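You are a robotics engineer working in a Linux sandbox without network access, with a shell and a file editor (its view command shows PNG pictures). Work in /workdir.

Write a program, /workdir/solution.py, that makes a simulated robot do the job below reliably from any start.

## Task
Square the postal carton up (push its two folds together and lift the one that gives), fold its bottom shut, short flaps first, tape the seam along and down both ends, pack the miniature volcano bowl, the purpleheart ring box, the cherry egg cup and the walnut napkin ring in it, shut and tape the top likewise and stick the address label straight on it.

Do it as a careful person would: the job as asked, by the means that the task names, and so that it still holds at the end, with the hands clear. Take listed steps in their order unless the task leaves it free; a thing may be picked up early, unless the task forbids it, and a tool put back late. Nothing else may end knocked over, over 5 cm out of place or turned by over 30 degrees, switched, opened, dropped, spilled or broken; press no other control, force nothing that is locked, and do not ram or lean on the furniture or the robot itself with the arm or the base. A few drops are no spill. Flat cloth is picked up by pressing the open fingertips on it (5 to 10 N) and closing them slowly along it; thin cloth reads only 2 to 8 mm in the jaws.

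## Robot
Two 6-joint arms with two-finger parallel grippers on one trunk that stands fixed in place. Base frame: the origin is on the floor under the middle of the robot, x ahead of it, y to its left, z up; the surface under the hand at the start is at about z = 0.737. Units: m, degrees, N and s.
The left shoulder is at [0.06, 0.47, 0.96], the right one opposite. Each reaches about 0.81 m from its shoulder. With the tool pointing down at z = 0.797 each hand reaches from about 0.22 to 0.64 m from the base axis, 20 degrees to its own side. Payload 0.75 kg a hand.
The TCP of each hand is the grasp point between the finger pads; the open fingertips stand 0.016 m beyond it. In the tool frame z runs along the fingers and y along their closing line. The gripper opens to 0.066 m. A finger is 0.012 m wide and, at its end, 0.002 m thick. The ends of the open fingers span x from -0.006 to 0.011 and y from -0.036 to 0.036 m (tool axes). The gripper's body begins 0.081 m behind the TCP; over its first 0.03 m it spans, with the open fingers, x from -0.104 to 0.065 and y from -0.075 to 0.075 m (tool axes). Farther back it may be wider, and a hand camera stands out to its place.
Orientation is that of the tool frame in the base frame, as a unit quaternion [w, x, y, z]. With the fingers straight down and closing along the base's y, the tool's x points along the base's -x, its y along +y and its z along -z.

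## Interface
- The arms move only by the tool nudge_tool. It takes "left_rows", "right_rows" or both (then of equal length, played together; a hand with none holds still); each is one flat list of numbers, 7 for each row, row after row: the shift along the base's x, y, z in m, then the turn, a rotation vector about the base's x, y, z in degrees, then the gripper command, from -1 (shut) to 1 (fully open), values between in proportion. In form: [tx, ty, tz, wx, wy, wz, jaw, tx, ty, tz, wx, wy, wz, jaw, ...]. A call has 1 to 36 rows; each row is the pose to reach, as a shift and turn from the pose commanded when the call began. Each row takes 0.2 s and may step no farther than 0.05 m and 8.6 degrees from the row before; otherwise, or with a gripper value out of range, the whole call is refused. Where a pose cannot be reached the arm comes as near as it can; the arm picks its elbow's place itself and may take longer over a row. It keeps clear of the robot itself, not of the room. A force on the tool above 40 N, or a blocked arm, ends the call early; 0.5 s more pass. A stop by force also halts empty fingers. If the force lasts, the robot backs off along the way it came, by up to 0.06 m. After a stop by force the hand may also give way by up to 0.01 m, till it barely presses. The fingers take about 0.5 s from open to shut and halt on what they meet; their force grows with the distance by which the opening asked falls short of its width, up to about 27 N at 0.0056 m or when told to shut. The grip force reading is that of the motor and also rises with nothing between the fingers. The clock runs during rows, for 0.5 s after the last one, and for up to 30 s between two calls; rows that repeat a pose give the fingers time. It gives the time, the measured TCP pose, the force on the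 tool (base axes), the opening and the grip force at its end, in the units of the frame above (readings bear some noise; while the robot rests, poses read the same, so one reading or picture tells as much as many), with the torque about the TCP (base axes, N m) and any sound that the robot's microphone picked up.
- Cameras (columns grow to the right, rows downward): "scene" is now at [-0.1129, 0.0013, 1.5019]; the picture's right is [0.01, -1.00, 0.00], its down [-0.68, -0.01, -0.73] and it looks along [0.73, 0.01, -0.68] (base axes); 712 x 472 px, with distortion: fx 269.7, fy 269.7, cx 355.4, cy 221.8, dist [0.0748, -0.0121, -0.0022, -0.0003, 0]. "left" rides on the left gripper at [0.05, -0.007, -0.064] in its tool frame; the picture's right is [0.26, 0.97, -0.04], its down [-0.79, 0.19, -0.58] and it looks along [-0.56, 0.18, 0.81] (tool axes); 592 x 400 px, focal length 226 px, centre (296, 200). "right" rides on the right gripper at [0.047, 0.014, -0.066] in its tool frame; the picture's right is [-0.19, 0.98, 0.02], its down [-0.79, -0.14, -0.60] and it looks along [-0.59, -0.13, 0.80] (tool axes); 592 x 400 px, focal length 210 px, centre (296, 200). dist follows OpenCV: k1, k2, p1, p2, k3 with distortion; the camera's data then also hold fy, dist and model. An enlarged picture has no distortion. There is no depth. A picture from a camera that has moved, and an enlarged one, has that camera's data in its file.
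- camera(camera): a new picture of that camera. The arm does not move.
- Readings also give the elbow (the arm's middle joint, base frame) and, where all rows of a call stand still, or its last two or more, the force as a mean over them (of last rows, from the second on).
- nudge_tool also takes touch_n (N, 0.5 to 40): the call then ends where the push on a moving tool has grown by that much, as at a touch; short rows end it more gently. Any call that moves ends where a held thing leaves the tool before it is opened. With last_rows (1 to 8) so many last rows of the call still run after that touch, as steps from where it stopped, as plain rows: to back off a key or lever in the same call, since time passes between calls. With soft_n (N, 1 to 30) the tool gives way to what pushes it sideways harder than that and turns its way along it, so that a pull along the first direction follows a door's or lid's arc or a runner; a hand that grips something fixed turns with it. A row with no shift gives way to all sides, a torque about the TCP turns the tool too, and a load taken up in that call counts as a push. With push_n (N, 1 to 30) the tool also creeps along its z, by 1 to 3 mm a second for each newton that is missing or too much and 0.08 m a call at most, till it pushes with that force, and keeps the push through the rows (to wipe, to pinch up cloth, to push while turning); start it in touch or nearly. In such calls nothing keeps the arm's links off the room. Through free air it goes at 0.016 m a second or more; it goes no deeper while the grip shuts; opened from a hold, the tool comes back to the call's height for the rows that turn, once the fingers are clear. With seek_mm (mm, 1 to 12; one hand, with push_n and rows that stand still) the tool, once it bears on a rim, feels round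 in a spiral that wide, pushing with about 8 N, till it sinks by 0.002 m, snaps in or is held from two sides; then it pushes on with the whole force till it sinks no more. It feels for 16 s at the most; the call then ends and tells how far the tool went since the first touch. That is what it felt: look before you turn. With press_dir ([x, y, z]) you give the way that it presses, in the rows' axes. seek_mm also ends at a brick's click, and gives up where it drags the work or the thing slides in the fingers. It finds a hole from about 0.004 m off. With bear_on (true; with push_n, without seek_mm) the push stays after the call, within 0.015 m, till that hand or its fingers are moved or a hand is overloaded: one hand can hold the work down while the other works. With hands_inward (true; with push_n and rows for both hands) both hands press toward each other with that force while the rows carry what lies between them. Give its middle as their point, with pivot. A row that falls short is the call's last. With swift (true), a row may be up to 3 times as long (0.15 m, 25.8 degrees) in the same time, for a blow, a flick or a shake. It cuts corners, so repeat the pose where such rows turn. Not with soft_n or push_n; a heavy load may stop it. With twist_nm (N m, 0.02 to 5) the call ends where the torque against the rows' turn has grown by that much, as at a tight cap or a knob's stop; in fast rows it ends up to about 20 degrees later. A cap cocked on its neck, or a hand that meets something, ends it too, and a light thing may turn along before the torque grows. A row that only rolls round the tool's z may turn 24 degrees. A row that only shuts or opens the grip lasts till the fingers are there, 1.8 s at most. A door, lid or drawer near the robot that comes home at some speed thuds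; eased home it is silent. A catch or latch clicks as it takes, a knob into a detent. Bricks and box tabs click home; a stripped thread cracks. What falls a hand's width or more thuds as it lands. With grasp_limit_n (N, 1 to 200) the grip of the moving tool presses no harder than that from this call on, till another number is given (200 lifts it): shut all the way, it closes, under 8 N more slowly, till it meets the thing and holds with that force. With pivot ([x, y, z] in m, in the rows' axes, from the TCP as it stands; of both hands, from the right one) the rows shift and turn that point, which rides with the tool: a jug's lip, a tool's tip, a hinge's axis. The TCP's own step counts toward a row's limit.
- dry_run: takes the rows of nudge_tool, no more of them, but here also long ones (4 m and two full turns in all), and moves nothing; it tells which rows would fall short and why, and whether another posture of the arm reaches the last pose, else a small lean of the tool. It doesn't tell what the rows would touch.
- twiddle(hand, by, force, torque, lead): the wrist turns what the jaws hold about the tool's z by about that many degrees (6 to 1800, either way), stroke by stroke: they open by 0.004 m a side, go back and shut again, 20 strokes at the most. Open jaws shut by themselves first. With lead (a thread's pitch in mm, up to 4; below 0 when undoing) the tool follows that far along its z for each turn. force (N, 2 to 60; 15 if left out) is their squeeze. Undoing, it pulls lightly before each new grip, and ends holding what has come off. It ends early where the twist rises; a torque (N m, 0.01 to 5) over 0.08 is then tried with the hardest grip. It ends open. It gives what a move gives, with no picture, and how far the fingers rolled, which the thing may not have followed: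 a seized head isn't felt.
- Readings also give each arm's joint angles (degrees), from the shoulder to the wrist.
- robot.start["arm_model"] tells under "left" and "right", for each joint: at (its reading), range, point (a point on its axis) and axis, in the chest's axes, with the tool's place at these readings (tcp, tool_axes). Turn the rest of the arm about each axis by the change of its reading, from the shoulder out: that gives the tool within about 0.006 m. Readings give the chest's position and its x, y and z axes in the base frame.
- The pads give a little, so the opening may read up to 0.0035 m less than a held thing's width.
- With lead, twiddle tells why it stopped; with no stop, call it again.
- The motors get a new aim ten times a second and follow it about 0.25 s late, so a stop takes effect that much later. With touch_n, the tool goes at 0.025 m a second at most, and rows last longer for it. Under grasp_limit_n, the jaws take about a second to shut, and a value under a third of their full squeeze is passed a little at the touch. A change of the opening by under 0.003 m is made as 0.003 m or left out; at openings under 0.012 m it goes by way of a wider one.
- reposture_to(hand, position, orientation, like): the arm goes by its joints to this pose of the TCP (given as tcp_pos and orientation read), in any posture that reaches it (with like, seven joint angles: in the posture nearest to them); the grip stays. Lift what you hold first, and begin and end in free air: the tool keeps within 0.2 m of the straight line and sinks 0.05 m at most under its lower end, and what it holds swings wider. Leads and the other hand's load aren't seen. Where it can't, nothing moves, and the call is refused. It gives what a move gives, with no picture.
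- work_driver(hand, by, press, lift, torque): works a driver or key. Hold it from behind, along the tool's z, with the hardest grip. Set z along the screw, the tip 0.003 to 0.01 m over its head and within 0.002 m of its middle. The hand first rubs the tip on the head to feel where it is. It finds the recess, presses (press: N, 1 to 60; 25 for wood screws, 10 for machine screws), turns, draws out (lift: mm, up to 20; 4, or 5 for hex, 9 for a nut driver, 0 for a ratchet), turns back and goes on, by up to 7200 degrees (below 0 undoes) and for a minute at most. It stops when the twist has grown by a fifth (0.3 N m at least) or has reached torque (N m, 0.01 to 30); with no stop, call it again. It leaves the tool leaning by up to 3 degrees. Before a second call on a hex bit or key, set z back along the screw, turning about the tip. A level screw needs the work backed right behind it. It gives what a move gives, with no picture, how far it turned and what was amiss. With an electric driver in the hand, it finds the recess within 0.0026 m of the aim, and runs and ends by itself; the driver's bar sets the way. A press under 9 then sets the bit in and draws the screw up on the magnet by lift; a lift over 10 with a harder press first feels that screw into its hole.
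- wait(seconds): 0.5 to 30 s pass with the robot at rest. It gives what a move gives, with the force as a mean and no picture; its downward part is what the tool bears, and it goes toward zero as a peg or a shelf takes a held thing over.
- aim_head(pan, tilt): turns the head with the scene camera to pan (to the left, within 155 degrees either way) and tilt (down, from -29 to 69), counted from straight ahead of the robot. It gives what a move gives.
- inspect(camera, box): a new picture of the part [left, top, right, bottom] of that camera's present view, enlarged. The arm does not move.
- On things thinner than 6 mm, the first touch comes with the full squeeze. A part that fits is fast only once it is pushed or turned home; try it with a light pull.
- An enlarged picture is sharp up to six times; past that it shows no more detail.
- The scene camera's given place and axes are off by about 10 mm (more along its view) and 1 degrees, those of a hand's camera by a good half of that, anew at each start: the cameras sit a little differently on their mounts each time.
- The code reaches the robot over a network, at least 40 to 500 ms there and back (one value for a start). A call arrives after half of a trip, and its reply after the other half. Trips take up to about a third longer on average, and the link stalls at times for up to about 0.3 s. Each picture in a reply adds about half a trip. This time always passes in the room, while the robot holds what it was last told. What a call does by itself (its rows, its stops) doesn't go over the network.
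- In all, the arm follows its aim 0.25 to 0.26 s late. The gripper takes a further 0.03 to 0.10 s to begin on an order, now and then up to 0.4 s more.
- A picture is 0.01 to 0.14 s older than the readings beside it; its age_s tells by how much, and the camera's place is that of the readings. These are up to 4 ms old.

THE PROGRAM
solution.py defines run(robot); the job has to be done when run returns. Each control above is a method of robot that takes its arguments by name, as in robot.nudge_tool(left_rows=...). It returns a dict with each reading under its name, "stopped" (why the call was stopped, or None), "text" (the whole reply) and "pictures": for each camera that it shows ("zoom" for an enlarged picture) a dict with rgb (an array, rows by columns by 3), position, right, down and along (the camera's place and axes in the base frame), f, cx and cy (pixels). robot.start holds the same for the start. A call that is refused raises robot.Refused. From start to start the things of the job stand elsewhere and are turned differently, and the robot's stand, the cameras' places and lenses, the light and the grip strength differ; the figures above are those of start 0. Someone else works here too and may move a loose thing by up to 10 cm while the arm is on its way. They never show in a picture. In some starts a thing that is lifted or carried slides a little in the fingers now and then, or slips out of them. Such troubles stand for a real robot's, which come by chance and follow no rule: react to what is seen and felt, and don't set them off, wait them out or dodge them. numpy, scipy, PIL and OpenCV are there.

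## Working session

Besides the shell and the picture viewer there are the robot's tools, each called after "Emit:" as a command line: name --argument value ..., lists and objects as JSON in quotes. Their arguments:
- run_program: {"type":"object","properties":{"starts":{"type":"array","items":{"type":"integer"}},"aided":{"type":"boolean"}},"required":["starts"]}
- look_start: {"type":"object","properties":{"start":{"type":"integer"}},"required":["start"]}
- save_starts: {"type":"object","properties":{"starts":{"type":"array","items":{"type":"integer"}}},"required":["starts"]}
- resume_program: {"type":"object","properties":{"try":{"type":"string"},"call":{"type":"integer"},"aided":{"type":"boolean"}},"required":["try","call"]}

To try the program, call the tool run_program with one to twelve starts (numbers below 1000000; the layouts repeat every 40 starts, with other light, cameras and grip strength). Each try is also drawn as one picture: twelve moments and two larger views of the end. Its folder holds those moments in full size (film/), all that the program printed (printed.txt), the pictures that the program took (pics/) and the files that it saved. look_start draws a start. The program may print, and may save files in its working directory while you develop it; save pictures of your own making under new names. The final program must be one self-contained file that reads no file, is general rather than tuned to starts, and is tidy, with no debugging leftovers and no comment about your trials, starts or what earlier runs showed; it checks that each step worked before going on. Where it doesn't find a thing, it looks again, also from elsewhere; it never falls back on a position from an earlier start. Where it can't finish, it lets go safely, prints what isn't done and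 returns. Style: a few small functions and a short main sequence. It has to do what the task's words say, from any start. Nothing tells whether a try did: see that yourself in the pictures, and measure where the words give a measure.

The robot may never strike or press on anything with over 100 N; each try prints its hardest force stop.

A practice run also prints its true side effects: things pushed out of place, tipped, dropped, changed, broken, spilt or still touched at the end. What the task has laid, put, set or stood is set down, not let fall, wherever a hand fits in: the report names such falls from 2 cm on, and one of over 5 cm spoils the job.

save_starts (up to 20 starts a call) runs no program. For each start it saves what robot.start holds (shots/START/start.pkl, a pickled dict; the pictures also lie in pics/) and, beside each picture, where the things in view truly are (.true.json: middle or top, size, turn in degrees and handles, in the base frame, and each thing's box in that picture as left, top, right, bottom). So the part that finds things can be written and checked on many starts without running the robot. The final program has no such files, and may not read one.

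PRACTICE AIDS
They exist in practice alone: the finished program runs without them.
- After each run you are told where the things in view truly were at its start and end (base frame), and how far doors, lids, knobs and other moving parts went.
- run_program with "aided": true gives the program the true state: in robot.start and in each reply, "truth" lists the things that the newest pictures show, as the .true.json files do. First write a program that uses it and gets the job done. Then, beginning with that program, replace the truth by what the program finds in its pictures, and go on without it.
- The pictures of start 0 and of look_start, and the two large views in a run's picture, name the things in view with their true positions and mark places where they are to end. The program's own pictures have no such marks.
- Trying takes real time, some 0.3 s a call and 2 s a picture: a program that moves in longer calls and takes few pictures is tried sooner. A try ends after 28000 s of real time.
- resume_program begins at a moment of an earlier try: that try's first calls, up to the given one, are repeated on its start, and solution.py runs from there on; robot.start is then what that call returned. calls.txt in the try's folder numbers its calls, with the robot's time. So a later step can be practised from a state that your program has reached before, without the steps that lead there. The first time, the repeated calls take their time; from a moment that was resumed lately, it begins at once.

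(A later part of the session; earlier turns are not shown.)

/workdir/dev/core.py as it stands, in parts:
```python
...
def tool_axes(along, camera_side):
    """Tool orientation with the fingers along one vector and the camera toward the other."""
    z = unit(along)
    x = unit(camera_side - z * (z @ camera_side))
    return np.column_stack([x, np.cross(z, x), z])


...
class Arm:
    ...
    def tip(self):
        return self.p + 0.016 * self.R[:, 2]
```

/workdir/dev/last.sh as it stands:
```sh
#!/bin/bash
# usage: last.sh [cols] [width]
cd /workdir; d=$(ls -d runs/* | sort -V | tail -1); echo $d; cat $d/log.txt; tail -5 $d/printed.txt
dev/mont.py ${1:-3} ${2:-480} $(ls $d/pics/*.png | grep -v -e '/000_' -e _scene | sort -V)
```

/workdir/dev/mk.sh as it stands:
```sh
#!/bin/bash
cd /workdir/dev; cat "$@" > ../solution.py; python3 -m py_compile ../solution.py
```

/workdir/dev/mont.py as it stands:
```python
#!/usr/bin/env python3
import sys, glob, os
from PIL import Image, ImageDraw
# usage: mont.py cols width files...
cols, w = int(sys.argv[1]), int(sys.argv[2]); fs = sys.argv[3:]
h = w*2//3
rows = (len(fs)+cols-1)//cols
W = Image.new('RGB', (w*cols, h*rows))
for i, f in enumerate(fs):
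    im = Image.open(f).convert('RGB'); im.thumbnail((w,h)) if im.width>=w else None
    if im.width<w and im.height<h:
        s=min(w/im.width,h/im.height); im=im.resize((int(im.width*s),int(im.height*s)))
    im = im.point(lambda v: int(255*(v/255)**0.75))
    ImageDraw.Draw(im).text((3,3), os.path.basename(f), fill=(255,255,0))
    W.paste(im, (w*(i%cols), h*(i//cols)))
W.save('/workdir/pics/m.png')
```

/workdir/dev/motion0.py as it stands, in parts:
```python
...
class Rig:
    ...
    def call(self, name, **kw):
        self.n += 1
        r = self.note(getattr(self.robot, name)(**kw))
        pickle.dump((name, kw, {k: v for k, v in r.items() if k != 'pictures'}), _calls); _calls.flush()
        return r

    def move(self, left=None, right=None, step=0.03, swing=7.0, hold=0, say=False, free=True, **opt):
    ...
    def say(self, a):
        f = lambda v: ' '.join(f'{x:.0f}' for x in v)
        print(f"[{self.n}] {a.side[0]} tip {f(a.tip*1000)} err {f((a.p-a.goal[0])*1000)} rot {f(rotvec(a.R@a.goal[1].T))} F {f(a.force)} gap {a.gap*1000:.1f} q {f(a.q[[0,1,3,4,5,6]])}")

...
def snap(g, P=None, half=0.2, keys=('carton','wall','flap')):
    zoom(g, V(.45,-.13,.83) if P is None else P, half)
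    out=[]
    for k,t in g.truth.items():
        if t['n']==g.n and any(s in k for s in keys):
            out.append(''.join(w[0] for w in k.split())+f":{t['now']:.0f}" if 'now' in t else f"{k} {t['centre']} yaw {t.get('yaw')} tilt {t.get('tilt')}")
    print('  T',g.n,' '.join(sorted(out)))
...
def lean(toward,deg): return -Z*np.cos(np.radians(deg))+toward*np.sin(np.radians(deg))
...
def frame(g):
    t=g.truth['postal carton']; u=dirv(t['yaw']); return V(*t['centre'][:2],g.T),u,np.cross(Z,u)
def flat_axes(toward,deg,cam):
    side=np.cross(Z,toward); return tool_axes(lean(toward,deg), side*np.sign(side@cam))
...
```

Emit:
run_program --starts '[18]' --aided true

```text
start 18: the program ran to its end; ended at 32 s after 25 calls; force stops 1, the hardest at 44 N; side effects: pk carton front bottom is still touched; picture: runs/014_start18/film.png
truly, at the start (base frame, m): postal carton middle [0.412, -0.072, 0.746], turned -111.0 degrees; miniature volcano bowl middle [0.454, 0.081, 0.755], turned 130.0 degrees; postal carton inside top [0.37, -0.057, 0.822], turned -111.0 degrees; purpleheart ring box middle [0.403, 0.127, 0.764], turned -103.0 degrees; cherry egg cup middle [0.287, 0.081, 0.763], turned 120.0 degrees; walnut napkin ring middle [0.451, 0.211, 0.761], turned -16.0 degrees; address label middle [0.581, 0.16, 0.819], turned -106.0 degrees; postal carton back bottom flap middle [0.276, -0.181, 0.755], turned to 0.0 degrees (shut 90.0, open 0.0); postal carton back wall middle [0.359, -0.213, 0.755], turned to 178.0 degrees (shut 90.0, open 0.0); postal carton front bottom flap middle [0.329, -0.041, 0.746], turned to 0.0 degrees (shut 90.0, open 0.0); postal carton left bottom flap middle [0.343, -0.014, 0.752], turned to 0.0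 degrees (shut 90.0, open 0.0); postal carton left wall middle [0.423, -0.044, 0.752], turned to 2.0 degrees (shut 90.0, open 0.0); jaw screw middle [0.369, 0.294, 0.778], turned -169.0 degrees; postal carton back top flap middle [0.442, -0.244, 0.755], turned to 0.0 degrees (shut 90.0, open 0.0); postal carton front top flap middle [0.495, -0.104, 0.746], turned to 0.0 degrees (shut 90.0, open 0.0); jaw screw middle [0.414, 0.303, 0.778], turned -169.0 degrees
truly, at the end (base frame, m): postal carton middle [0.422, -0.074, 0.746], turned -111.0 degrees; miniature volcano bowl middle [0.454, 0.081, 0.755], turned 130.0 degrees; postal carton inside top [0.381, -0.058, 0.822], turned -111.0 degrees; purpleheart ring box middle [0.403, 0.127, 0.764], turned -103.0 degrees; cherry egg cup middle [0.287, 0.081, 0.763], turned 120.0 degrees; walnut napkin ring middle [0.451, 0.211, 0.761], turned -16.0 degrees; address label middle [0.581, 0.16, 0.819], turned -106.0 degrees; postal carton front bottom flap middle [0.339, -0.043, 0.746], turned to -0.0 degrees (shut 90.0, open 0.0); postal carton left bottom flap middle [0.353, -0.016, 0.752], turned to 0.0 degrees (shut 90.0, open 0.0); postal carton left wall middle [0.433, -0.046, 0.752], turned to 2.0 degrees (shut 90.0, open 0.0); postal carton back wall middle [0.37, -0.214, 0.755], turned to 178.0 degrees (shut 90.0, open 0.0); postal carton back bottom flap middle [0.287, -0.183, 0.755], turned to 0.0 degrees (shut 90.0, open 0.0); postal carton right bottom flap middle [0.28, -0.213, 0.748], turned to -0.0 degrees (shut 90.0, open 0.0); postal carton back top flap middle [0.453, -0.245, 0.755], turned to 0.0 degrees (shut 90.0, open 0.0); postal carton left top flap middle [0.513, -0.075, 0.752], turned to 0.0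 degrees (shut 90.0, open 0.0); postal carton front top flap middle [0.506, -0.105, 0.746], turned to 0.0 degrees (shut 90.0, open 0.0)
truly, parts that move: postal carton back bottom flap turns from 90 (shut) to 0 (open) degrees: 0 at the start, 0 to 0 on the way, 0 at the end; postal carton back wall turns from 90 (shut) to 0 (open) degrees: 178 at the start, 178 to 178 on the way, 178 at the end; postal carton front bottom flap turns from 90 (shut) to 0 (open) degrees: 0 at the start, 0 to 0 on the way, -0 at the end; postal carton left bottom flap turns from 90 (shut) to 0 (open) degrees: 0 at the start, 0 to 0 on the way, 0 at the end; postal carton left wall turns from 90 (shut) to 0 (open) degrees: 2 at the start, 2 to 2 on the way, 2 at the end; postal carton back top flap turns from 90 (shut) to 0 (open) degrees: 0 at the start, 0 to 0 on the way, 0 at the end; postal carton front top flap turns from 90 (shut) to 0 (open) degrees: 0 at the start, 0 to 0 on the way, 0 at the end; postal carton left top flap turns from 90 (shut) to 0 (open) degrees: 0 at the start, 0 to 0 on the way, 0 at the end
```

```bash
cd /workdir; dev/last.sh 3 480 | cut -c1-200
```

```text
runs/014_start18
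[4] l tip 280 -8 744 err 0 3 2 rot 0 -0 0 F -3 11 11 gap 32.2 q 71 43 86 -21 42 65
  ! 6 ['stopped in row 4 (right hand): the force on the tool passed its limit at 44 N (the readings are from after the stop); the commanded pose is now the measured one']
[6] r tip 312 -324 747 err 0 0 0 rot 0 0 0 F 0 -1 4 gap 66.0 q 11 19 148 98 26 -154
[7] l tip 280 -10 756 err 0 1 5 rot 0 -0 -0 F 2 -5 -4 gap 33.0 q 71 42 86 -21 43 64
[7] r tip 317 -324 754 err 1 -0 4 rot 0 -0 -0 F -1 -1 -3 gap 66.0 q 12 17 148 95 25 -149
[11] l tip 280 -11 756 err -0 -1 5 rot -0 -0 -0 F -0 1 0 gap 33.0 q 71 42 86 -20 42 64
[11] r tip 318 -324 753 err 3 1 2 rot 0 -1 -0 F 0 -1 4 gap 66.0 q 12 17 148 97 25 -151
[13] l tip 303 -20 748 err 2 -1 -3 rot -0 -0 0 F -3 6 2 gap 33.0 q 69 46 80 -20 44 61
[15] l tip 306 -24 746 err 4 -5 7 rot -1 -1 0 F -4 7 11 gap 33.4 q 69 46 80 -20 42 62
  T 18 bbf:0 btf:0 bw:178 fbf:-0 ftf:0 lbf:0 ltf:0 lw:2 postal carton [0.418, -0.076, 0.746] yaw -112.0 tilt 0
[19] r tip 316 -317 747 err -5 -9 -3 rot -0 1 -1 F -15 -12 23 gap 64.7 q 14 18 147 97 24 -148
[20] r tip 318 -304 782 err -5 -1 -6 rot -1 1 0 F 4 1 -5 gap 66.0 q 13 12 148 89 28 -140
[20] l tip 308 -24 745 err 7 -5 7 rot -1 -1 0 F -2 6 11 gap 33.2 q 69 46 80 -21 42 62
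  T 21 bbf:0 btf:0 bw:178 fbf:-0 ftf:0 lbf:0 ltf:0 lw:2 postal carton [0.422, -0.074, 0.746] yaw -111.0 tilt 0 rbf:-0
[22] r tip 332 -268 845 err -5 -2 -4 rot -0 1 0 F -0 -1 -4 gap 66.0 q 15 3 146 88 35 -132
[22] l tip 308 -24 745 err 7 -5 7 rot -1 -1 0 F -2 6 11 gap 33.1 q 69 46 80 -21 42 62
  T 23 bbf:0 btf:0 bw:178 fbf:-0 ftf:0 lbf:0 ltf:0 lw:2 postal carton [0.422, -0.074, 0.746] yaw -111.0 tilt 0 rbf:-0
[24] r tip 360 -198 877 err -4 -1 -3 rot -0 0 1 F -5 -2 2 gap 66.0 q 24 7 140 107 39 -141
[24] l tip 308 -25 745 err 7 -5 7 rot -1 -1 0 F -4 4 10 gap 33.1 q 69 46 80 -21 42 62
  T 25 bbf:0 btf:0 bw:178 fbf:-0 ftf:0 lbf:0 ltf:0 lw:2 postal carton [0.422, -0.074, 0.746] yaw -111.0 tilt 0 rbf:-0
```

View /workdir/pics/m.png

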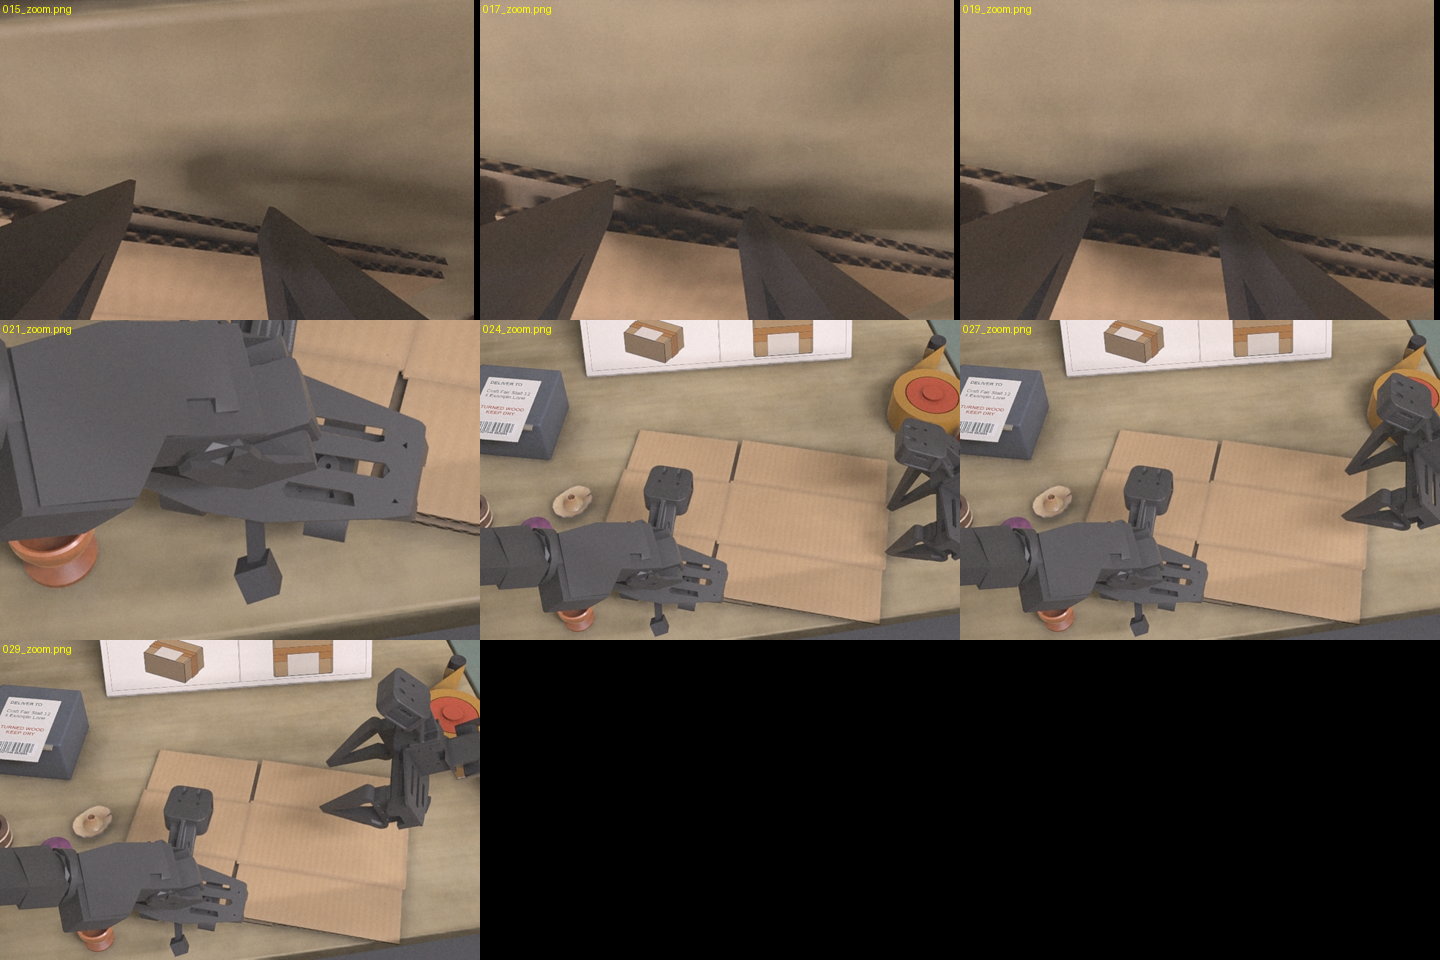

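```bash
cd /workdir/dev; sed -n 15,22p ../runs/014_start18/calls.txt | cut -c1-100; cat > e2.py <<'E'
def run(robot):
    g = Rig(robot); g.T=T=0.744
    snap(g)
    c,u,v=frame(g)
    RR=tool_axes(lean(-u,12),u)
    b=c+0.105*u
    P=c+0.05*u+0.07*Z
    g.move(right=tip(b+0.17*u+.03*Z,RR,0),say=True)
    g.move(right=tip(b+0.16*u+.003*Z,RR),say=True,step=.01)
    g.move(right=tip(b+0.143*u+.003*Z,RR),say=True,free=False,step=0.005)
    g.call('inspect',camera='right',box=[150,80,450,280])
    last=0
    for th in (10,25,50,80):
        W=[]
        for x in np.linspace(last,th,6)[1:]:
            r=np.interp(x,[0,15,45,90],[.143,.143,.143,.14]); k=np.radians(x)
            W.append(tip(b+r*(np.cos(k)*u+np.sin(k)*Z)+0.003*Z+0.006*u*np.sin(k),tool_axes(lean(-u,np.interp(x,[0,45,90],[12,35,50])),u)))
        g.move(right=W,say=True,free=False,step=0.008); g.say(g.left); last=th
        snap(g,P)
E
./mk.sh core.py motion0.py e2.py
```

```text
15 20.7 s nudge_tool
16 20.9 s inspect
17 21.3 s camera
18 21.7 s inspect
19 23.4 s nudge_tool
20 25.3 s nudge_tool
21 25.6 s inspect
22 28.5 s nudge_tool
```

Emit:
resume_program --try "014_start18" --call 18 --aided true

```text
start 18: the program ran to its end; ended at 38 s after 14 calls; force stops 1, the hardest at 44 N; side effects: pk carton front bottom is still touched; picture: runs/015_start18/film.png
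truly, at the start (base frame, m): postal carton middle [0.412, -0.072, 0.746], turned -111.0 degrees; miniature volcano bowl middle [0.454, 0.081, 0.755], turned 130.0 degrees; postal carton inside top [0.37, -0.057, 0.822], turned -111.0 degrees; purpleheart ring box middle [0.403, 0.127, 0.764], turned -103.0 degrees; cherry egg cup middle [0.287, 0.081, 0.763], turned 120.0 degrees; walnut napkin ring middle [0.451, 0.211, 0.761], turned -16.0 degrees; address label middle [0.581, 0.16, 0.819], turned -106.0 degrees; postal carton back bottom flap middle [0.276, -0.181, 0.755], turned to 0.0 degrees (shut 90.0, open 0.0); postal carton back wall middle [0.359, -0.213, 0.755], turned to 178.0 degrees (shut 90.0, open 0.0); postal carton front bottom flap middle [0.329, -0.041, 0.746], turned to 0.0 degrees (shut 90.0, open 0.0); postal carton left bottom flap middle [0.343, -0.014, 0.752], turned to 0.0 degrees (shut 90.0, open 0.0); postal carton left wall middle [0.423, -0.044, 0.752], turned to 2.0 degrees (shut 90.0, open 0.0); jaw screw middle [0.369, 0.294, 0.778], turned -169.0 degrees; postal carton back top flap middle [0.442, -0.244, 0.755], turned to 0.0 degrees (shut 90.0, open 0.0); postal carton front top flap middle [0.495, -0.104, 0.746], turned to 0.0 degrees (shut 90.0, open 0.0); jaw screw middle [0.414, 0.303, 0.778], turned -169.0 degrees
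truly, at the end (base frame, m): postal carton middle [0.424, -0.072, 0.746], turned -110.0 degrees; miniature volcano bowl middle [0.454, 0.081, 0.755], turned 130.0 degrees; postal carton inside top [0.382, -0.057, 0.822], turned -110.0 degrees; purpleheart ring box middle [0.403, 0.127, 0.764], turned -103.0 degrees; cherry egg cup middle [0.287, 0.081, 0.763], turned 120.0 degrees; walnut napkin ring middle [0.451, 0.211, 0.761], turned -16.0 degrees; address label middle [0.581, 0.16, 0.819], turned -106.0 degrees; postal carton front bottom flap middle [0.34, -0.042, 0.746], turned to -0.0 degrees (shut 90.0, open 0.0); postal carton left bottom flap middle [0.354, -0.015, 0.752], turned to 0.3 degrees (shut 90.0, open 0.0); postal carton left wall middle [0.434, -0.043, 0.752], turned to 2.2 degrees (shut 90.0, open 0.0); postal carton back wall middle [0.373, -0.213, 0.755], turned to 177.8 degrees (shut 90.0, open 0.0); postal carton back bottom flap middle [0.29, -0.183, 0.755], turned to 0.2 degrees (shut 90.0, open 0.0); postal carton back top flap middle [0.457, -0.243, 0.755], turned to 0.1 degrees (shut 90.0, open 0.0); postal carton right bottom flap middle [0.283, -0.212, 0.748], turned to -0.0 degrees (shut 90.0, open 0.0); postal carton left top flap middle [0.514, -0.072, 0.752], turned to 0.0 degrees (shut 90.0, open 0.0); postal carton front top flap middle [0.508, -0.102, 0.746], turned to 0.0 degrees (shut 90.0, open 0.0)
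truly, parts that move: postal carton back bottom flap turns from 90 (shut) to 0 (open) degrees: 0 at the start, 0 to 0.2 on the way, 0.2 at the end; postal carton back wall turns from 90 (shut) to 0 (open) degrees: 178 at the start, 169.5 to 178 on the way, 177.8 at the end; postal carton front bottom flap turns from 90 (shut) to 0 (open) degrees: 0 at the start, 0 to 0.2 on the way, -0 at the end; postal carton left bottom flap turns from 90 (shut) to 0 (open) degrees: 0 at the start, 0 to 0.3 on the way, 0.3 at the end; postal carton left wall turns from 90 (shut) to 0 (open) degrees: 2 at the start, 2 to 10.5 on the way, 2.2 at the end; postal carton back top flap turns from 90 (shut) to 0 (open) degrees: 0 at the start, 0 to 0.1 on the way, 0.1 at the end; postal carton front top flap turns from 90 (shut) to 0 (open) degrees: 0 at the start, 0 to 0 on the way, 0 at the end; postal carton left top flap turns from 90 (shut) to 0 (open) degrees: 0 at the start, 0 to 0 on the way, 0 at the end
```

```bash
cd /workdir; dev/last.sh 3 480 | cut -c1-200
```

```text
runs/015_start18
  T 2 bbf:0 btf:0 bw:178 fbf:-0 ftf:0 lbf:0 ltf:0 lw:2 postal carton [0.418, -0.077, 0.746] yaw -112.0 tilt 0
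[3] r tip 312 -332 771 err -3 0 -3 rot 0 1 -0 F -1 -0 -3 gap 33.0 q 22 10 141 24 23 -68
[4] r tip 318 -324 746 err -0 -1 -1 rot -0 0 0 F -4 -1 1 gap 33.0 q 24 16 139 28 18 -70
[5] r tip 325 -315 747 err 0 -7 -0 rot -1 0 -1 F -6 -10 6 gap 33.1 q 25 17 137 24 19 -65
[7] r tip 326 -312 768 err 0 -6 -3 rot -1 1 -0 F 4 -3 -4 gap 32.9 q 23 12 140 36 20 -78
[7] l tip 307 -24 745 err 1 0 0 rot -0 -0 -0 F -4 6 11 gap 33.5 q 69 46 80 -20 42 62
  T 8 bbf:0 btf:0 bw:170 fbf:0 ftf:0 lbf:0 ltf:0 lw:10 postal carton [0.42, -0.075, 0.746] yaw -111.0 tilt 0 rbf:-0
[9] r tip 328 -297 808 err -1 0 1 rot -0 0 0 F 3 3 -3 gap 33.0 q 21 5 141 49 24 -91
[9] l tip 309 -24 746 err 3 1 0 rot -0 -0 0 F -3 5 9 gap 33.2 q 69 46 80 -21 42 62
  T 10 bbf:0 btf:0 bw:178 fbf:-0 ftf:0 lbf:0 ltf:0 lw:2 postal carton [0.424, -0.072, 0.746] yaw -110.0 tilt 0 rbf:-0
[11] r tip 341 -263 856 err -1 1 -0 rot -0 0 0 F -0 -0 -3 gap 33.0 q 21 -0 140 64 29 -103
[11] l tip 309 -24 746 err 3 1 0 rot -0 -0 0 F -2 5 10 gap 33.2 q 69 46 80 -21 42 62
  T 12 bbf:0 btf:0 bw:178 fbf:-0 ftf:0 lbf:0 ltf:0 lw:2 postal carton [0.424, -0.072, 0.746] yaw -110.0 tilt 0 rbf:-0
[13] r tip 367 -202 887 err -0 1 1 rot -0 -0 0 F -3 -2 2 gap 33.0 q 26 3 135 83 29 -114
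[13] l tip 309 -24 746 err 3 1 0 rot -0 -0 0 F -2 5 10 gap 33.1 q 69 46 80 -21 42 62
  T 14 bbf:0 btf:0 bw:178 fbf:-0 ftf:0 lbf:0 ltf:0 lw:2 postal carton [0.424, -0.072, 0.746] yaw -110.0 tilt 0 rbf:-0
```

View /workdir/pics/m.png

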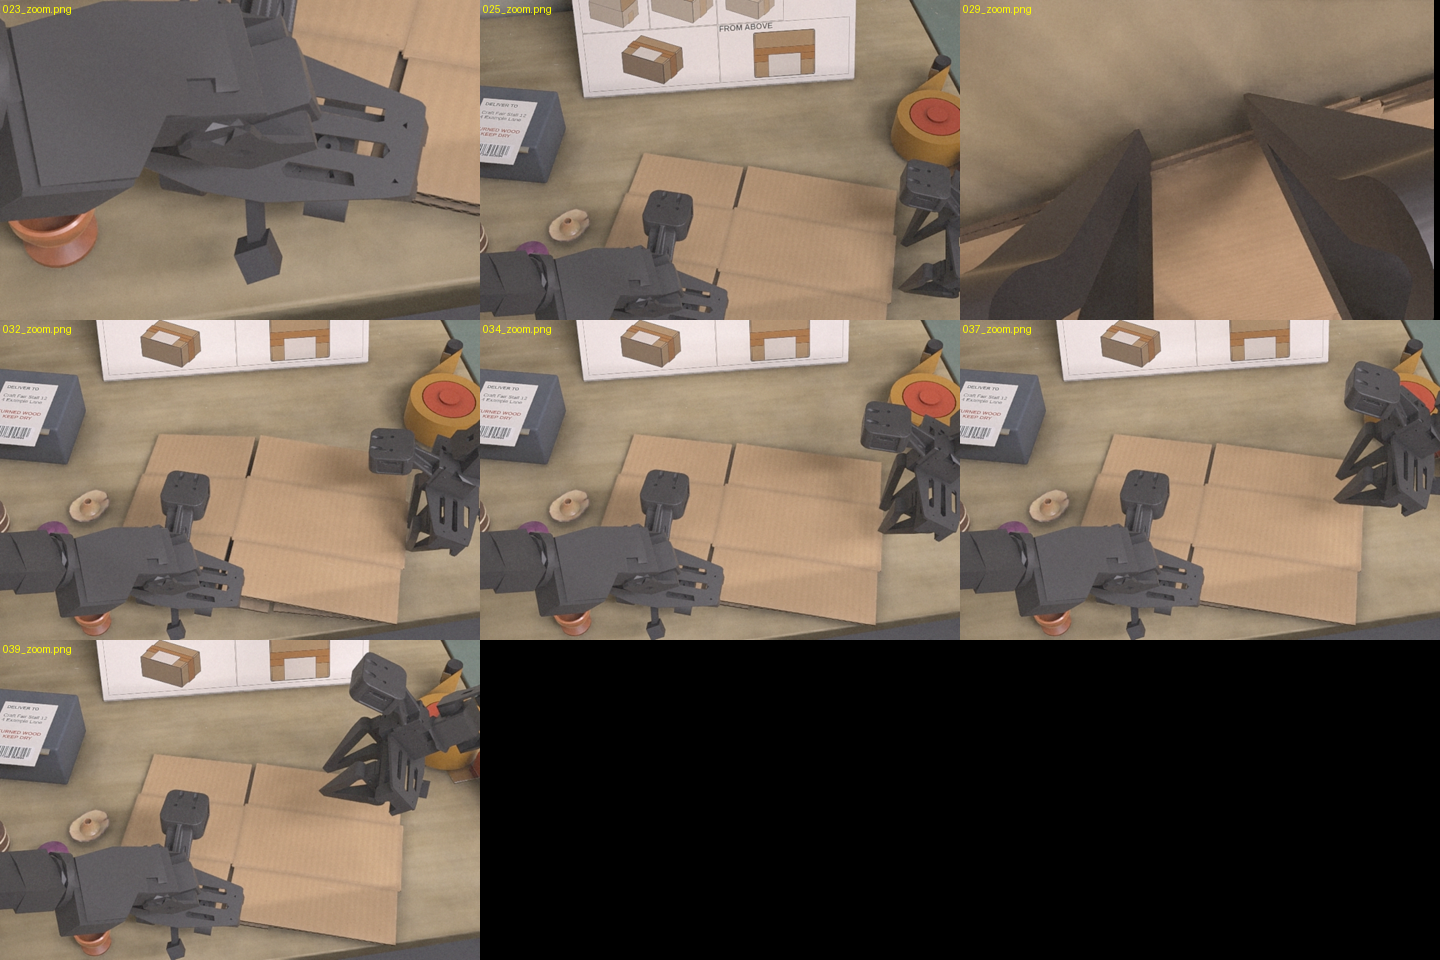

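```bash
cd /workdir/dev; sed -n 24,27p ../runs/015_start18/calls.txt | cut -c1-100; cat > e2.py <<'E'
def run(robot):
    g = Rig(robot); g.T=T=0.744; g.left.jaw=g.right.jaw=0
    snap(g)
    c,u,v=frame(g)
    b=c+0.105*u
    P=c+0.05*u+0.07*Z
    last=10
    g.move(left=(g.left.p-0.005*Z,),free=False,say=True)
    for th in (22,40,65,90):
        W=[]
        for x in np.linspace(last,th,6)[1:]:
            r=np.interp(x,[10,14,45,90],[.143,.136,.125,.12]); k=np.radians(x)
            W.append(tip(b+r*(np.cos(k)*u+np.sin(k)*Z)+0.003*Z+0.006*u*np.sin(k)-0.03*v*min(1,(x-10)/60),tool_axes(lean(-u,np.interp(x,[10,22,45,90],[17,40,55,55])),u)))
        g.move(right=W,say=True,free=False,step=0.008); g.say(g.left); last=th
        snap(g,P)
E
./mk.sh core.py motion0.py e2.py
```

```text
24 27.3 s inspect
25 29.1 s nudge_tool
26 29.4 s inspect
27 31.4 s nudge_tool
```

Emit:
resume_program --try "015_start18" --call 26 --aided true

```text
start 18: the program ran to its end; ended at 42 s after 11 calls; force stops 0; side effects: pk carton right is still touched; pk carton back bottom is still touched; picture: runs/016_start18/film.png
truly, at the start (base frame, m): postal carton middle [0.412, -0.072, 0.746], turned -111.0 degrees; miniature volcano bowl middle [0.454, 0.081, 0.755], turned 130.0 degrees; postal carton inside top [0.37, -0.057, 0.822], turned -111.0 degrees; purpleheart ring box middle [0.403, 0.127, 0.764], turned -103.0 degrees; cherry egg cup middle [0.287, 0.081, 0.763], turned 120.0 degrees; walnut napkin ring middle [0.451, 0.211, 0.761], turned -16.0 degrees; address label middle [0.581, 0.16, 0.819], turned -106.0 degrees; postal carton back bottom flap middle [0.276, -0.181, 0.755], turned to 0.0 degrees (shut 90.0, open 0.0); postal carton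 back wall middle [0.359, -0.213, 0.755], turned to 178.0 degrees (shut 90.0, open 0.0); postal carton front bottom flap middle [0.329, -0.041, 0.746], turned to 0.0 degrees (shut 90.0, open 0.0); postal carton left bottom flap middle [0.343, -0.014, 0.752], turned to 0.0 degrees (shut 90.0, open 0.0); postal carton left wall middle [0.423, -0.044, 0.752], turned to 2.0 degrees (shut 90.0, open 0.0); jaw screw middle [0.369, 0.294, 0.778], turned -169.0 degrees; postal carton back top flap middle [0.442, -0.244, 0.755], turned to 0.0 degrees (shut 90.0, open 0.0); postal carton front top flap middle [0.495, -0.104, 0.746], turned to 0.0 degrees (shut 90.0, open 0.0); jaw screw middle [0.414, 0.303, 0.778], turned -169.0 degrees
truly, at the end (base frame, m): postal carton middle [0.475, 0.03, 0.781], turned -116.0 degrees; miniature volcano bowl middle [0.526, 0.181, 0.755], turned -89.0 degrees; postal carton inside top [0.446, 0.072, 0.853], turned -116.0 degrees; purpleheart ring box middle [0.427, 0.185, 0.764], turned -105.0 degrees; cherry egg cup middle [0.287, 0.081, 0.763], turned 120.0 degrees; walnut napkin ring middle [0.456, 0.221, 0.761], turned -22.0 degrees; address label middle [0.581, 0.16, 0.819], turned -106.0 degrees; postal carton right wall middle [0.403, -0.12, 0.851], turned to 7.6 degrees (shut 90.0, open 0.0); postal carton back bottom flap middle [0.337, -0.051, 0.853], turned to 1.4 degrees (shut 90.0, open 0.0); postal carton right bottom flap middle [0.326, -0.083, 0.851], turned to -0.7 degrees (shut 90.0, open 0.0); postal carton back wall middle [0.417, -0.089, 0.854], turned to 172.4 degrees (shut 90.0, open 0.0); postal carton right top flap middle [0.479, -0.156, 0.851], turned to -0.1 degrees (shut 90.0, open 0.0); postal carton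 front bottom flap middle [0.395, 0.068, 0.781], turned to 0.4 degrees (shut 90.0, open 0.0); postal carton back top flap middle [0.497, -0.128, 0.854], turned to 0.1 degrees (shut 90.0, open 0.0); postal carton left bottom flap middle [0.413, 0.097, 0.783], turned to 0.1 degrees (shut 90.0, open 0.0); postal carton left wall middle [0.489, 0.06, 0.784], turned to 7.7 degrees (shut 90.0, open 0.0)
truly, parts that move: postal carton back bottom flap turns from 90 (shut) to 0 (open) degrees: 0 at the start, -0.5 to 1.4 on the way, 1.4 at the end; postal carton back wall turns from 90 (shut) to 0 (open) degrees: 178 at the start, 161.8 to 178 on the way, 172.4 at the end; postal carton front bottom flap turns from 90 (shut) to 0 (open) degrees: 0 at the start, 0 to 0.9 on the way, 0.4 at the end; postal carton left bottom flap turns from 90 (shut) to 0 (open) degrees: 0 at the start, 0 to 0.7 on the way, 0.1 at the end; postal carton left wall turns from 90 (shut) to 0 (open) degrees: 2 at the start, 2 to 18.2 on the way, 7.7 at the end; postal carton back top flap turns from 90 (shut) to 0 (open) degrees: 0 at the start, 0 to 0.1 on the way, 0.1 at the end; postal carton front top flap turns from 90 (shut) to 0 (open) degrees: 0 at the start, 0 to 0 on the way, 0 at the end; postal carton right wall turns from 90 (shut) to 0 (open) degrees: 2 at the start, 2 to 18.2 on the way, 7.6 at the end
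```

```bash
cd /workdir; dev/last.sh 3 400 | cut -c1-200
```

```text
runs/016_start18
  T 2 bbf:0 btf:0 bw:170 fbf:0 lbf:0 lw:10 postal carton [0.42, -0.075, 0.746] yaw -111.0 tilt 0 rbf:-0 rtf:-0 rw:10
[3] l tip 307 -24 745 err 1 -1 5 rot 0 -0 0 F -9 15 25 gap 34.3 q 69 46 80 -21 43 62
[4] r tip 339 -303 797 err 7 -14 0 rot -2 -1 -2 F 3 -15 2 gap 31.8 q 11 11 147 96 30 -146
[4] l tip 310 -24 745 err 3 -0 4 rot 0 -0 1 F -8 17 26 gap 32.9 q 69 46 79 -21 43 63
  T 5 bbf:1 btf:0 bw:162 fbf:1 lbf:0 lw:18 postal carton [0.429, -0.067, 0.76] yaw -108.0 tilt 7 rbf:0 rtf:-0 rw:18
[6] r tip 354 -289 830 err 21 -27 2 rot -1 -1 -7 F 4 -27 6 gap 30.3 q 9 9 150 110 40 -156
[6] l tip 313 -21 745 err 6 3 4 rot -0 0 3 F -9 18 27 gap 28.3 q 68 46 79 -20 43 64
  T 7 bbf:-0 btf:0 bw:171 fbf:-0 lbf:1 lw:9 postal carton [0.434, -0.049, 0.79] yaw -105.0 tilt 16 rbf:-0 rtf:-0 rw:9
[8] r tip 334 -212 861 err -3 5 3 rot 0 -1 0 F 0 -2 -4 gap 33.0 q 24 7 147 114 40 -150
[8] l tip 311 -24 745 err 4 -1 4 rot 0 -0 1 F -8 13 23 gap 34.2 q 68 47 79 -21 43 63
  T 9 bbf:1 btf:0 bw:174 fbf:0 lbf:0 lw:6 postal carton [0.462, -0.006, 0.778] yaw -116.0 tilt 18 rbf:-1 rtf:-0 rw:6
[10] r tip 351 -168 869 err -2 0 2 rot 0 -0 -0 F -7 -9 3 gap 32.8 q 31 9 139 118 34 -146
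[10] l tip 311 -24 745 err 4 -1 4 rot -0 -0 1 F -7 12 23 gap 34.3 q 68 47 79 -21 43 63
  T 11 bbf:1 btf:0 bw:172 fbf:0 lbf:0 lw:8 postal carton [0.475, 0.03, 0.781] yaw -116.0 tilt 20 rbf:-1 rtf:-0 rw:8
```

View /workdir/pics/m.png

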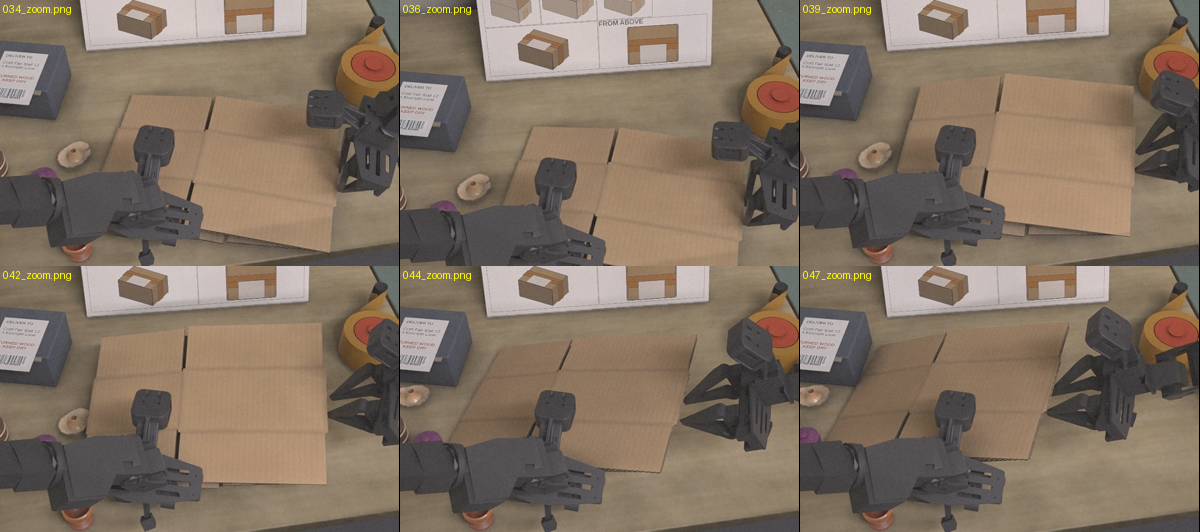

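```bash
cd /workdir/dev
cat > e2.py <<'E'
def run(robot):
    g = Rig(robot); g.T=T=g.truth['postal carton']['foot_top_z'][0]
    g.call('aim_head', pan=-10, tilt=52)
    c,u,v=frame(g)
    RL=tool_axes(lean(u,20),-u); RR=tool_axes(lean(-u,20),u)
    a=c-.105*u; e=c+.255*u
    g.move(left=tip(a-.05*v-.015*u+.08*Z,RL,1),right=tip(e+.05*v+.015*u+.08*Z,RR,1))
    g.move(left=tip(a-.05*v-.015*u+.012*Z,RL,1),right=tip(e+.05*v+.015*u+.012*Z,RR,1),say=True)
    g.call('inspect',camera='left',box=[180,100,420,260])
    g.call('inspect',camera='right',box=[180,100,420,260])
    RL=tool_axes(lean(u,-20),-u); RR=tool_axes(lean(-u,-30),u)
    g.move(left=tip(a-.05*v+.0*u+.025*Z,RL,1),right=tip(e+.05*v+.0*u+.025*Z,RR,1),say=True)
    g.call('inspect',camera='left',box=[180,100,420,260])
    g.call('inspect',camera='right',box=[180,100,420,260])
E
./mk.sh core.py motion0.py e2.py; python3 mock.py 18
```

```text
mock done
```

Emit:
run_program --starts '[18]' --aided true

```text
start 18: the program ran to its end; ended at 11 s after 8 calls; force stops 0; side effects: none; picture: runs/017_start18/film.png
truly, at the start (base frame, m): postal carton middle [0.412, -0.072, 0.746], turned -111.0 degrees; miniature volcano bowl middle [0.454, 0.081, 0.755], turned 130.0 degrees; postal carton inside top [0.37, -0.057, 0.822], turned -111.0 degrees; purpleheart ring box middle [0.403, 0.127, 0.764], turned -103.0 degrees; cherry egg cup middle [0.287, 0.081, 0.763], turned 120.0 degrees; walnut napkin ring middle [0.451, 0.211, 0.761], turned -16.0 degrees; address label middle [0.581, 0.16, 0.819], turned -106.0 degrees; postal carton back bottom flap middle [0.276, -0.181, 0.755], turned to 0.0 degrees (shut 90.0, open 0.0); postal carton back wall middle [0.359, -0.213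, 0.755], turned to 178.0 degrees (shut 90.0, open 0.0); postal carton front bottom flap middle [0.329, -0.041, 0.746], turned to 0.0 degrees (shut 90.0, open 0.0); postal carton left bottom flap middle [0.343, -0.014, 0.752], turned to 0.0 degrees (shut 90.0, open 0.0); postal carton left wall middle [0.423, -0.044, 0.752], turned to 2.0 degrees (shut 90.0, open 0.0); jaw screw middle [0.369, 0.294, 0.778], turned -169.0 degrees; postal carton back top flap middle [0.442, -0.244, 0.755], turned to 0.0 degrees (shut 90.0, open 0.0); postal carton front top flap middle [0.495, -0.104, 0.746], turned to 0.0 degrees (shut 90.0, open 0.0); jaw screw middle [0.414, 0.303, 0.778], turned -169.0 degrees
truly, at the end (base frame, m): postal carton middle [0.412, -0.072, 0.746], turned -111.0 degrees; miniature volcano bowl middle [0.455, 0.081, 0.755], turned 130.0 degrees; postal carton inside top [0.37, -0.057, 0.822], turned -111.0 degrees; purpleheart ring box middle [0.403, 0.127, 0.764], turned -103.0 degrees; cherry egg cup middle [0.287, 0.081, 0.763], turned 120.0 degrees; walnut napkin ring middle [0.451, 0.211, 0.761], turned -16.0 degrees; address label middle [0.581, 0.16, 0.819], turned -106.0 degrees; postal carton left bottom flap middle [0.343, -0.014, 0.752], turned to 0.0 degrees (shut 90.0, open 0.0); postal carton right top flap middle [0.427, -0.271, 0.748], turned to -0.0 degrees (shut 90.0, open 0.0); postal carton left wall middle [0.423, -0.044, 0.752], turned to 2.0 degrees (shut 90.0, open 0.0); postal carton right wall middle [0.348, -0.241, 0.748], turned to 2.0 degrees (shut 90.0, open 0.0); postal carton back top flap middle [0.442, -0.244, 0.755], turned to 0.0 degrees (shut 90.0, open 0.0); postal carton front bottom flap middle [0.329, -0.041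, 0.746], turned to 0.0 degrees (shut 90.0, open 0.0); postal carton back wall middle [0.359, -0.213, 0.755], turned to 178.0 degrees (shut 90.0, open 0.0); postal carton left top flap middle [0.502, -0.074, 0.752], turned to 0.0 degrees (shut 90.0, open 0.0); postal carton right bottom flap middle [0.269, -0.211, 0.748], turned to -0.0 degrees (shut 90.0, open 0.0)
truly, parts that move: postal carton back bottom flap turns from 90 (shut) to 0 (open) degrees: 0 at the start, 0 to 0 on the way, 0 at the end; postal carton back wall turns from 90 (shut) to 0 (open) degrees: 178 at the start, 178 to 178 on the way, 178 at the end; postal carton front bottom flap turns from 90 (shut) to 0 (open) degrees: 0 at the start, 0 to 0 on the way, 0 at the end; postal carton left bottom flap turns from 90 (shut) to 0 (open) degrees: 0 at the start, 0 to 0 on the way, 0 at the end; postal carton left wall turns from 90 (shut) to 0 (open) degrees: 2 at the start, 2 to 2 on the way, 2 at the end; postal carton back top flap turns from 90 (shut) to 0 (open) degrees: 0 at the start, 0 to 0 on the way, 0 at the end; postal carton front top flap turns from 90 (shut) to 0 (open) degrees: 0 at the start, 0 to 0 on the way, 0 at the end; postal carton left top flap turns from 90 (shut) to 0 (open) degrees: 0 at the start, 0 to 0 on the way, 0 at the end
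```

```bash
cd /workdir; dev/last.sh 2 700 | cut -c1-200
```

```text
runs/017_start18
[3] l tip 408 59 754 err 0 1 -2 rot 0 0 -0 F 1 1 2 gap 66.0 q 42 46 77 24 52 -83
[3] r tip 362 -342 755 err -0 0 -1 rot -0 -0 -0 F 1 1 2 gap 66.0 q 12 18 136 49 22 -102
[6] l tip 402 43 769 err -1 -1 0 rot -0 -0 0 F -6 9 2 gap 66.0 q 58 63 40 -16 89 -51
[6] r tip 366 -328 768 err -2 -0 -1 rot 0 -0 0 F -4 -4 2 gap 66.0 q 35 34 103 -17 69 -24
```

View /workdir/pics/m.png

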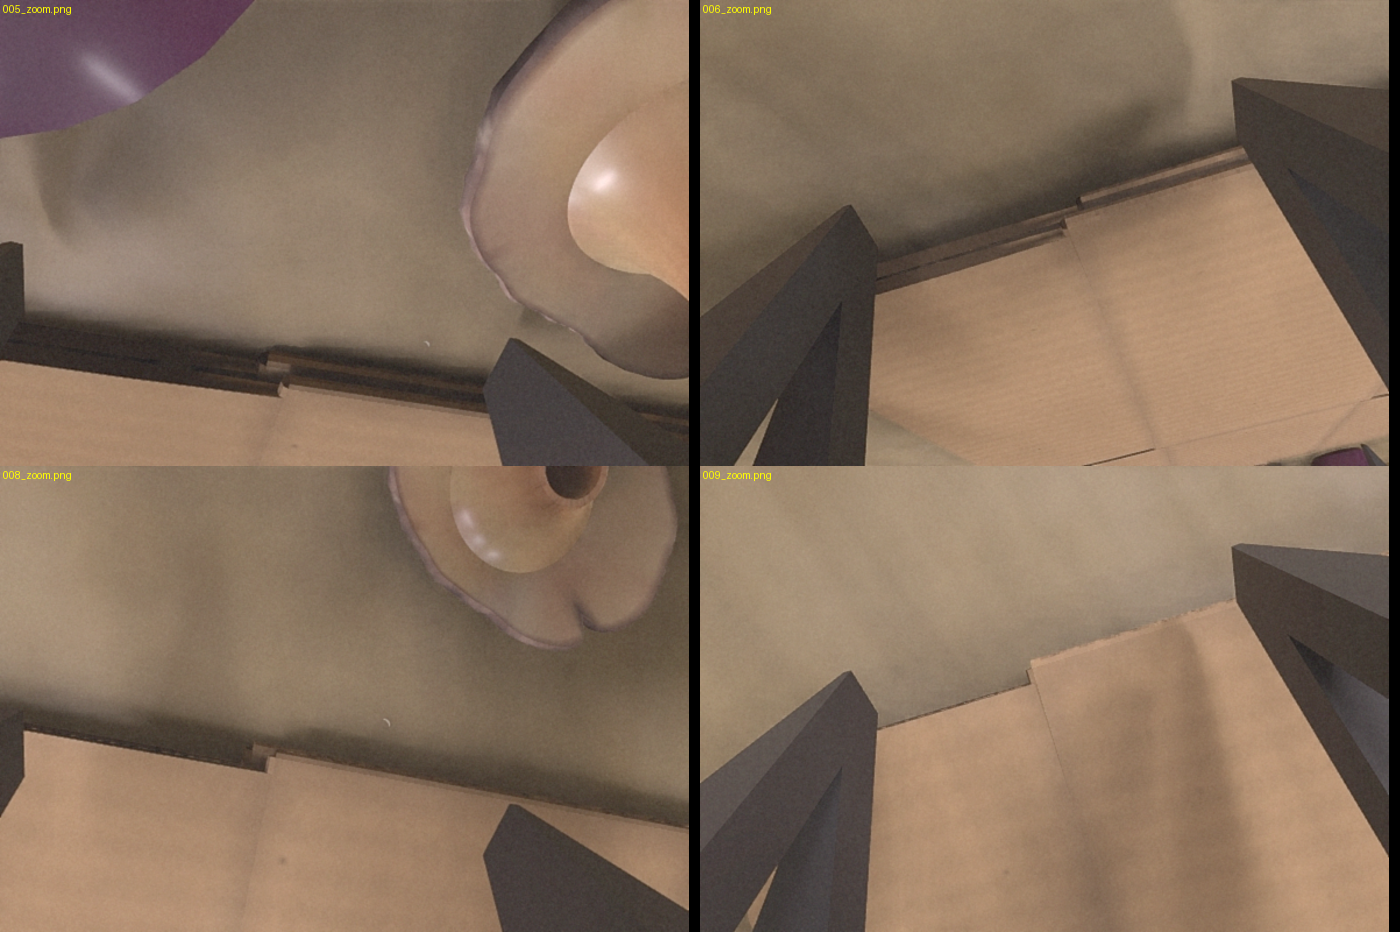

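```bash
cd /workdir/dev; cat > e2.py <<'E'
def run(robot):
    g = Rig(robot); g.T=T=g.truth['postal carton']['foot_top_z'][0]
    g.call('aim_head', pan=-10, tilt=52)
    c,u,v=frame(g)
    RL=flat_axes(u,36,-X); RR=flat_axes(-u,32,-X)
    a=c-.105*u-0.03*v; e=c+.255*u+0.02*v
    g.move(left=tip(a-.012*u+.1*Z,RL,-1),right=tip(e+.012*u+.1*Z,RR,-1))
    g.move(left=tip(a-.012*u+.002*Z,RL),right=tip(e+.012*u+.009*Z,RR),say=True)
    g.move(left=tip(a+.004*u+.001*Z,RL),right=tip(e-.004*u+.009*Z,RR),say=True,step=.005,free=False)
    g.call('inspect',camera='left',box=[220,120,370,220])
    g.call('inspect',camera='right',box=[220,120,370,220])
    for d,h in ((.012,.04),(.025,.05),(.035,.05),(.045,.05),(.055,.05)):
        r=g.move(left=tip(a+1.3*d*u+(.001-.2*d)*Z,RL),right=tip(e-.7*d*u+h*Z,RR),say=True,step=.005,free=False)
        snap(g,c+.05*u+.05*Z)
        if r['stopped']: break
E
./mk.sh core.py motion0.py e2.py; python3 mock.py 18
```

```text
mock done
```

Emit:
run_program --starts '[18]' --aided true

```text
start 18: the program ran to its end; ended at 16 s after 15 calls; force stops 1, the hardest at 41 N; side effects: pk carton is still touched; pk carton back is still touched; pk carton left is still touched; picture: runs/018_start18/film.png
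truly, at the start (base frame, m): postal carton middle [0.412, -0.072, 0.746], turned -111.0 degrees; miniature volcano bowl middle [0.454, 0.081, 0.755], turned 130.0 degrees; postal carton inside top [0.37, -0.057, 0.822], turned -111.0 degrees; purpleheart ring box middle [0.403, 0.127, 0.764], turned -103.0 degrees; cherry egg cup middle [0.287, 0.081, 0.763], turned 120.0 degrees; walnut napkin ring middle [0.451, 0.211, 0.761], turned -16.0 degrees; address label middle [0.581, 0.16, 0.819], turned -106.0 degrees; postal carton back bottom flap middle [0.276, -0.181, 0.755], turned to 0.0 degrees (shut 90.0, open 0.0); postal carton back wall middle [0.359, -0.213, 0.755], turned to 178.0 degrees (shut 90.0, open 0.0); postal carton front bottom flap middle [0.329, -0.041, 0.746], turned to 0.0 degrees (shut 90.0, open 0.0); postal carton left bottom flap middle [0.343, -0.014, 0.752], turned to 0.0 degrees (shut 90.0, open 0.0); postal carton left wall middle [0.423, -0.044, 0.752], turned to 2.0 degrees (shut 90.0, open 0.0); jaw screw middle [0.369, 0.294, 0.778], turned -169.0 degrees; postal carton back top flap middle [0.442, -0.244, 0.755], turned to 0.0 degrees (shut 90.0, open 0.0); postal carton front top flap middle [0.495, -0.104, 0.746], turned to 0.0 degrees (shut 90.0, open 0.0); jaw screw middle [0.414, 0.303, 0.778], turned -169.0 degrees
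truly, at the end (base frame, m): postal carton middle [0.433, -0.08, 0.75], turned -113.0 degrees; miniature volcano bowl middle [0.454, 0.081, 0.755], turned 130.0 degrees; postal carton inside top [0.393, -0.06, 0.826], turned -113.0 degrees; purpleheart ring box middle [0.403, 0.127, 0.764], turned -103.0 degrees; cherry egg cup middle [0.287, 0.081, 0.763], turned 120.0 degrees; walnut napkin ring middle [0.451, 0.211, 0.761], turned -16.0 degrees; address label middle [0.581, 0.16, 0.819], turned -106.0 degrees; postal carton left wall middle [0.445, -0.05, 0.765], turned to 10.0 degrees (shut 90.0, open 0.0); postal carton right wall middle [0.364, -0.245, 0.77], turned to 10.0 degrees (shut 90.0, open 0.0); postal carton left bottom flap middle [0.367, -0.017, 0.765], turned to 0.0 degrees (shut 90.0, open 0.0); postal carton back wall middle [0.377, -0.215, 0.785], turned to 170.0 degrees (shut 90.0, open 0.0); postal carton front bottom flap middle [0.351, -0.046, 0.75], turned to 0.0 degrees (shut 90.0, open 0.0); postal carton back top flap middle [0.459, -0.249, 0.785], turned to 0.0 degrees (shut 90.0, open 0.0); postal carton left top flap middle [0.524, -0.083, 0.765], turned to 0.0 degrees (shut 90.0, open 0.0); postal carton right bottom flap middle [0.286, -0.212, 0.77], turned to -0.0 degrees (shut 90.0, open 0.0); postal carton back bottom flap middle [0.295, -0.181, 0.785], turned to 0.0 degrees (shut 90.0, open 0.0)
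truly, parts that move: postal carton back bottom flap turns from 90 (shut) to 0 (open) degrees: 0 at the start, 0 to 0 on the way, 0 at the end; postal carton back wall turns from 90 (shut) to 0 (open) degrees: 178 at the start, 163.9 to 178 on the way, 170 at the end; postal carton front bottom flap turns from 90 (shut) to 0 (open) degrees: 0 at the start, 0 to 0 on the way, 0 at the end; postal carton left bottom flap turns from 90 (shut) to 0 (open) degrees: 0 at the start, 0 to 0 on the way, 0 at the end; postal carton left wall turns from 90 (shut) to 0 (open) degrees: 2 at the start, 2 to 16.1 on the way, 10 at the end; postal carton back top flap turns from 90 (shut) to 0 (open) degrees: 0 at the start, 0 to 0 on the way, 0 at the end; postal carton front top flap turns from 90 (shut) to 0 (open) degrees: 0 at the start, 0 to 0 on the way, 0 at the end; postal carton left top flap turns from 90 (shut) to 0 (open) degrees: 0 at the start, 0 to 0 on the way, 0 at the end
```

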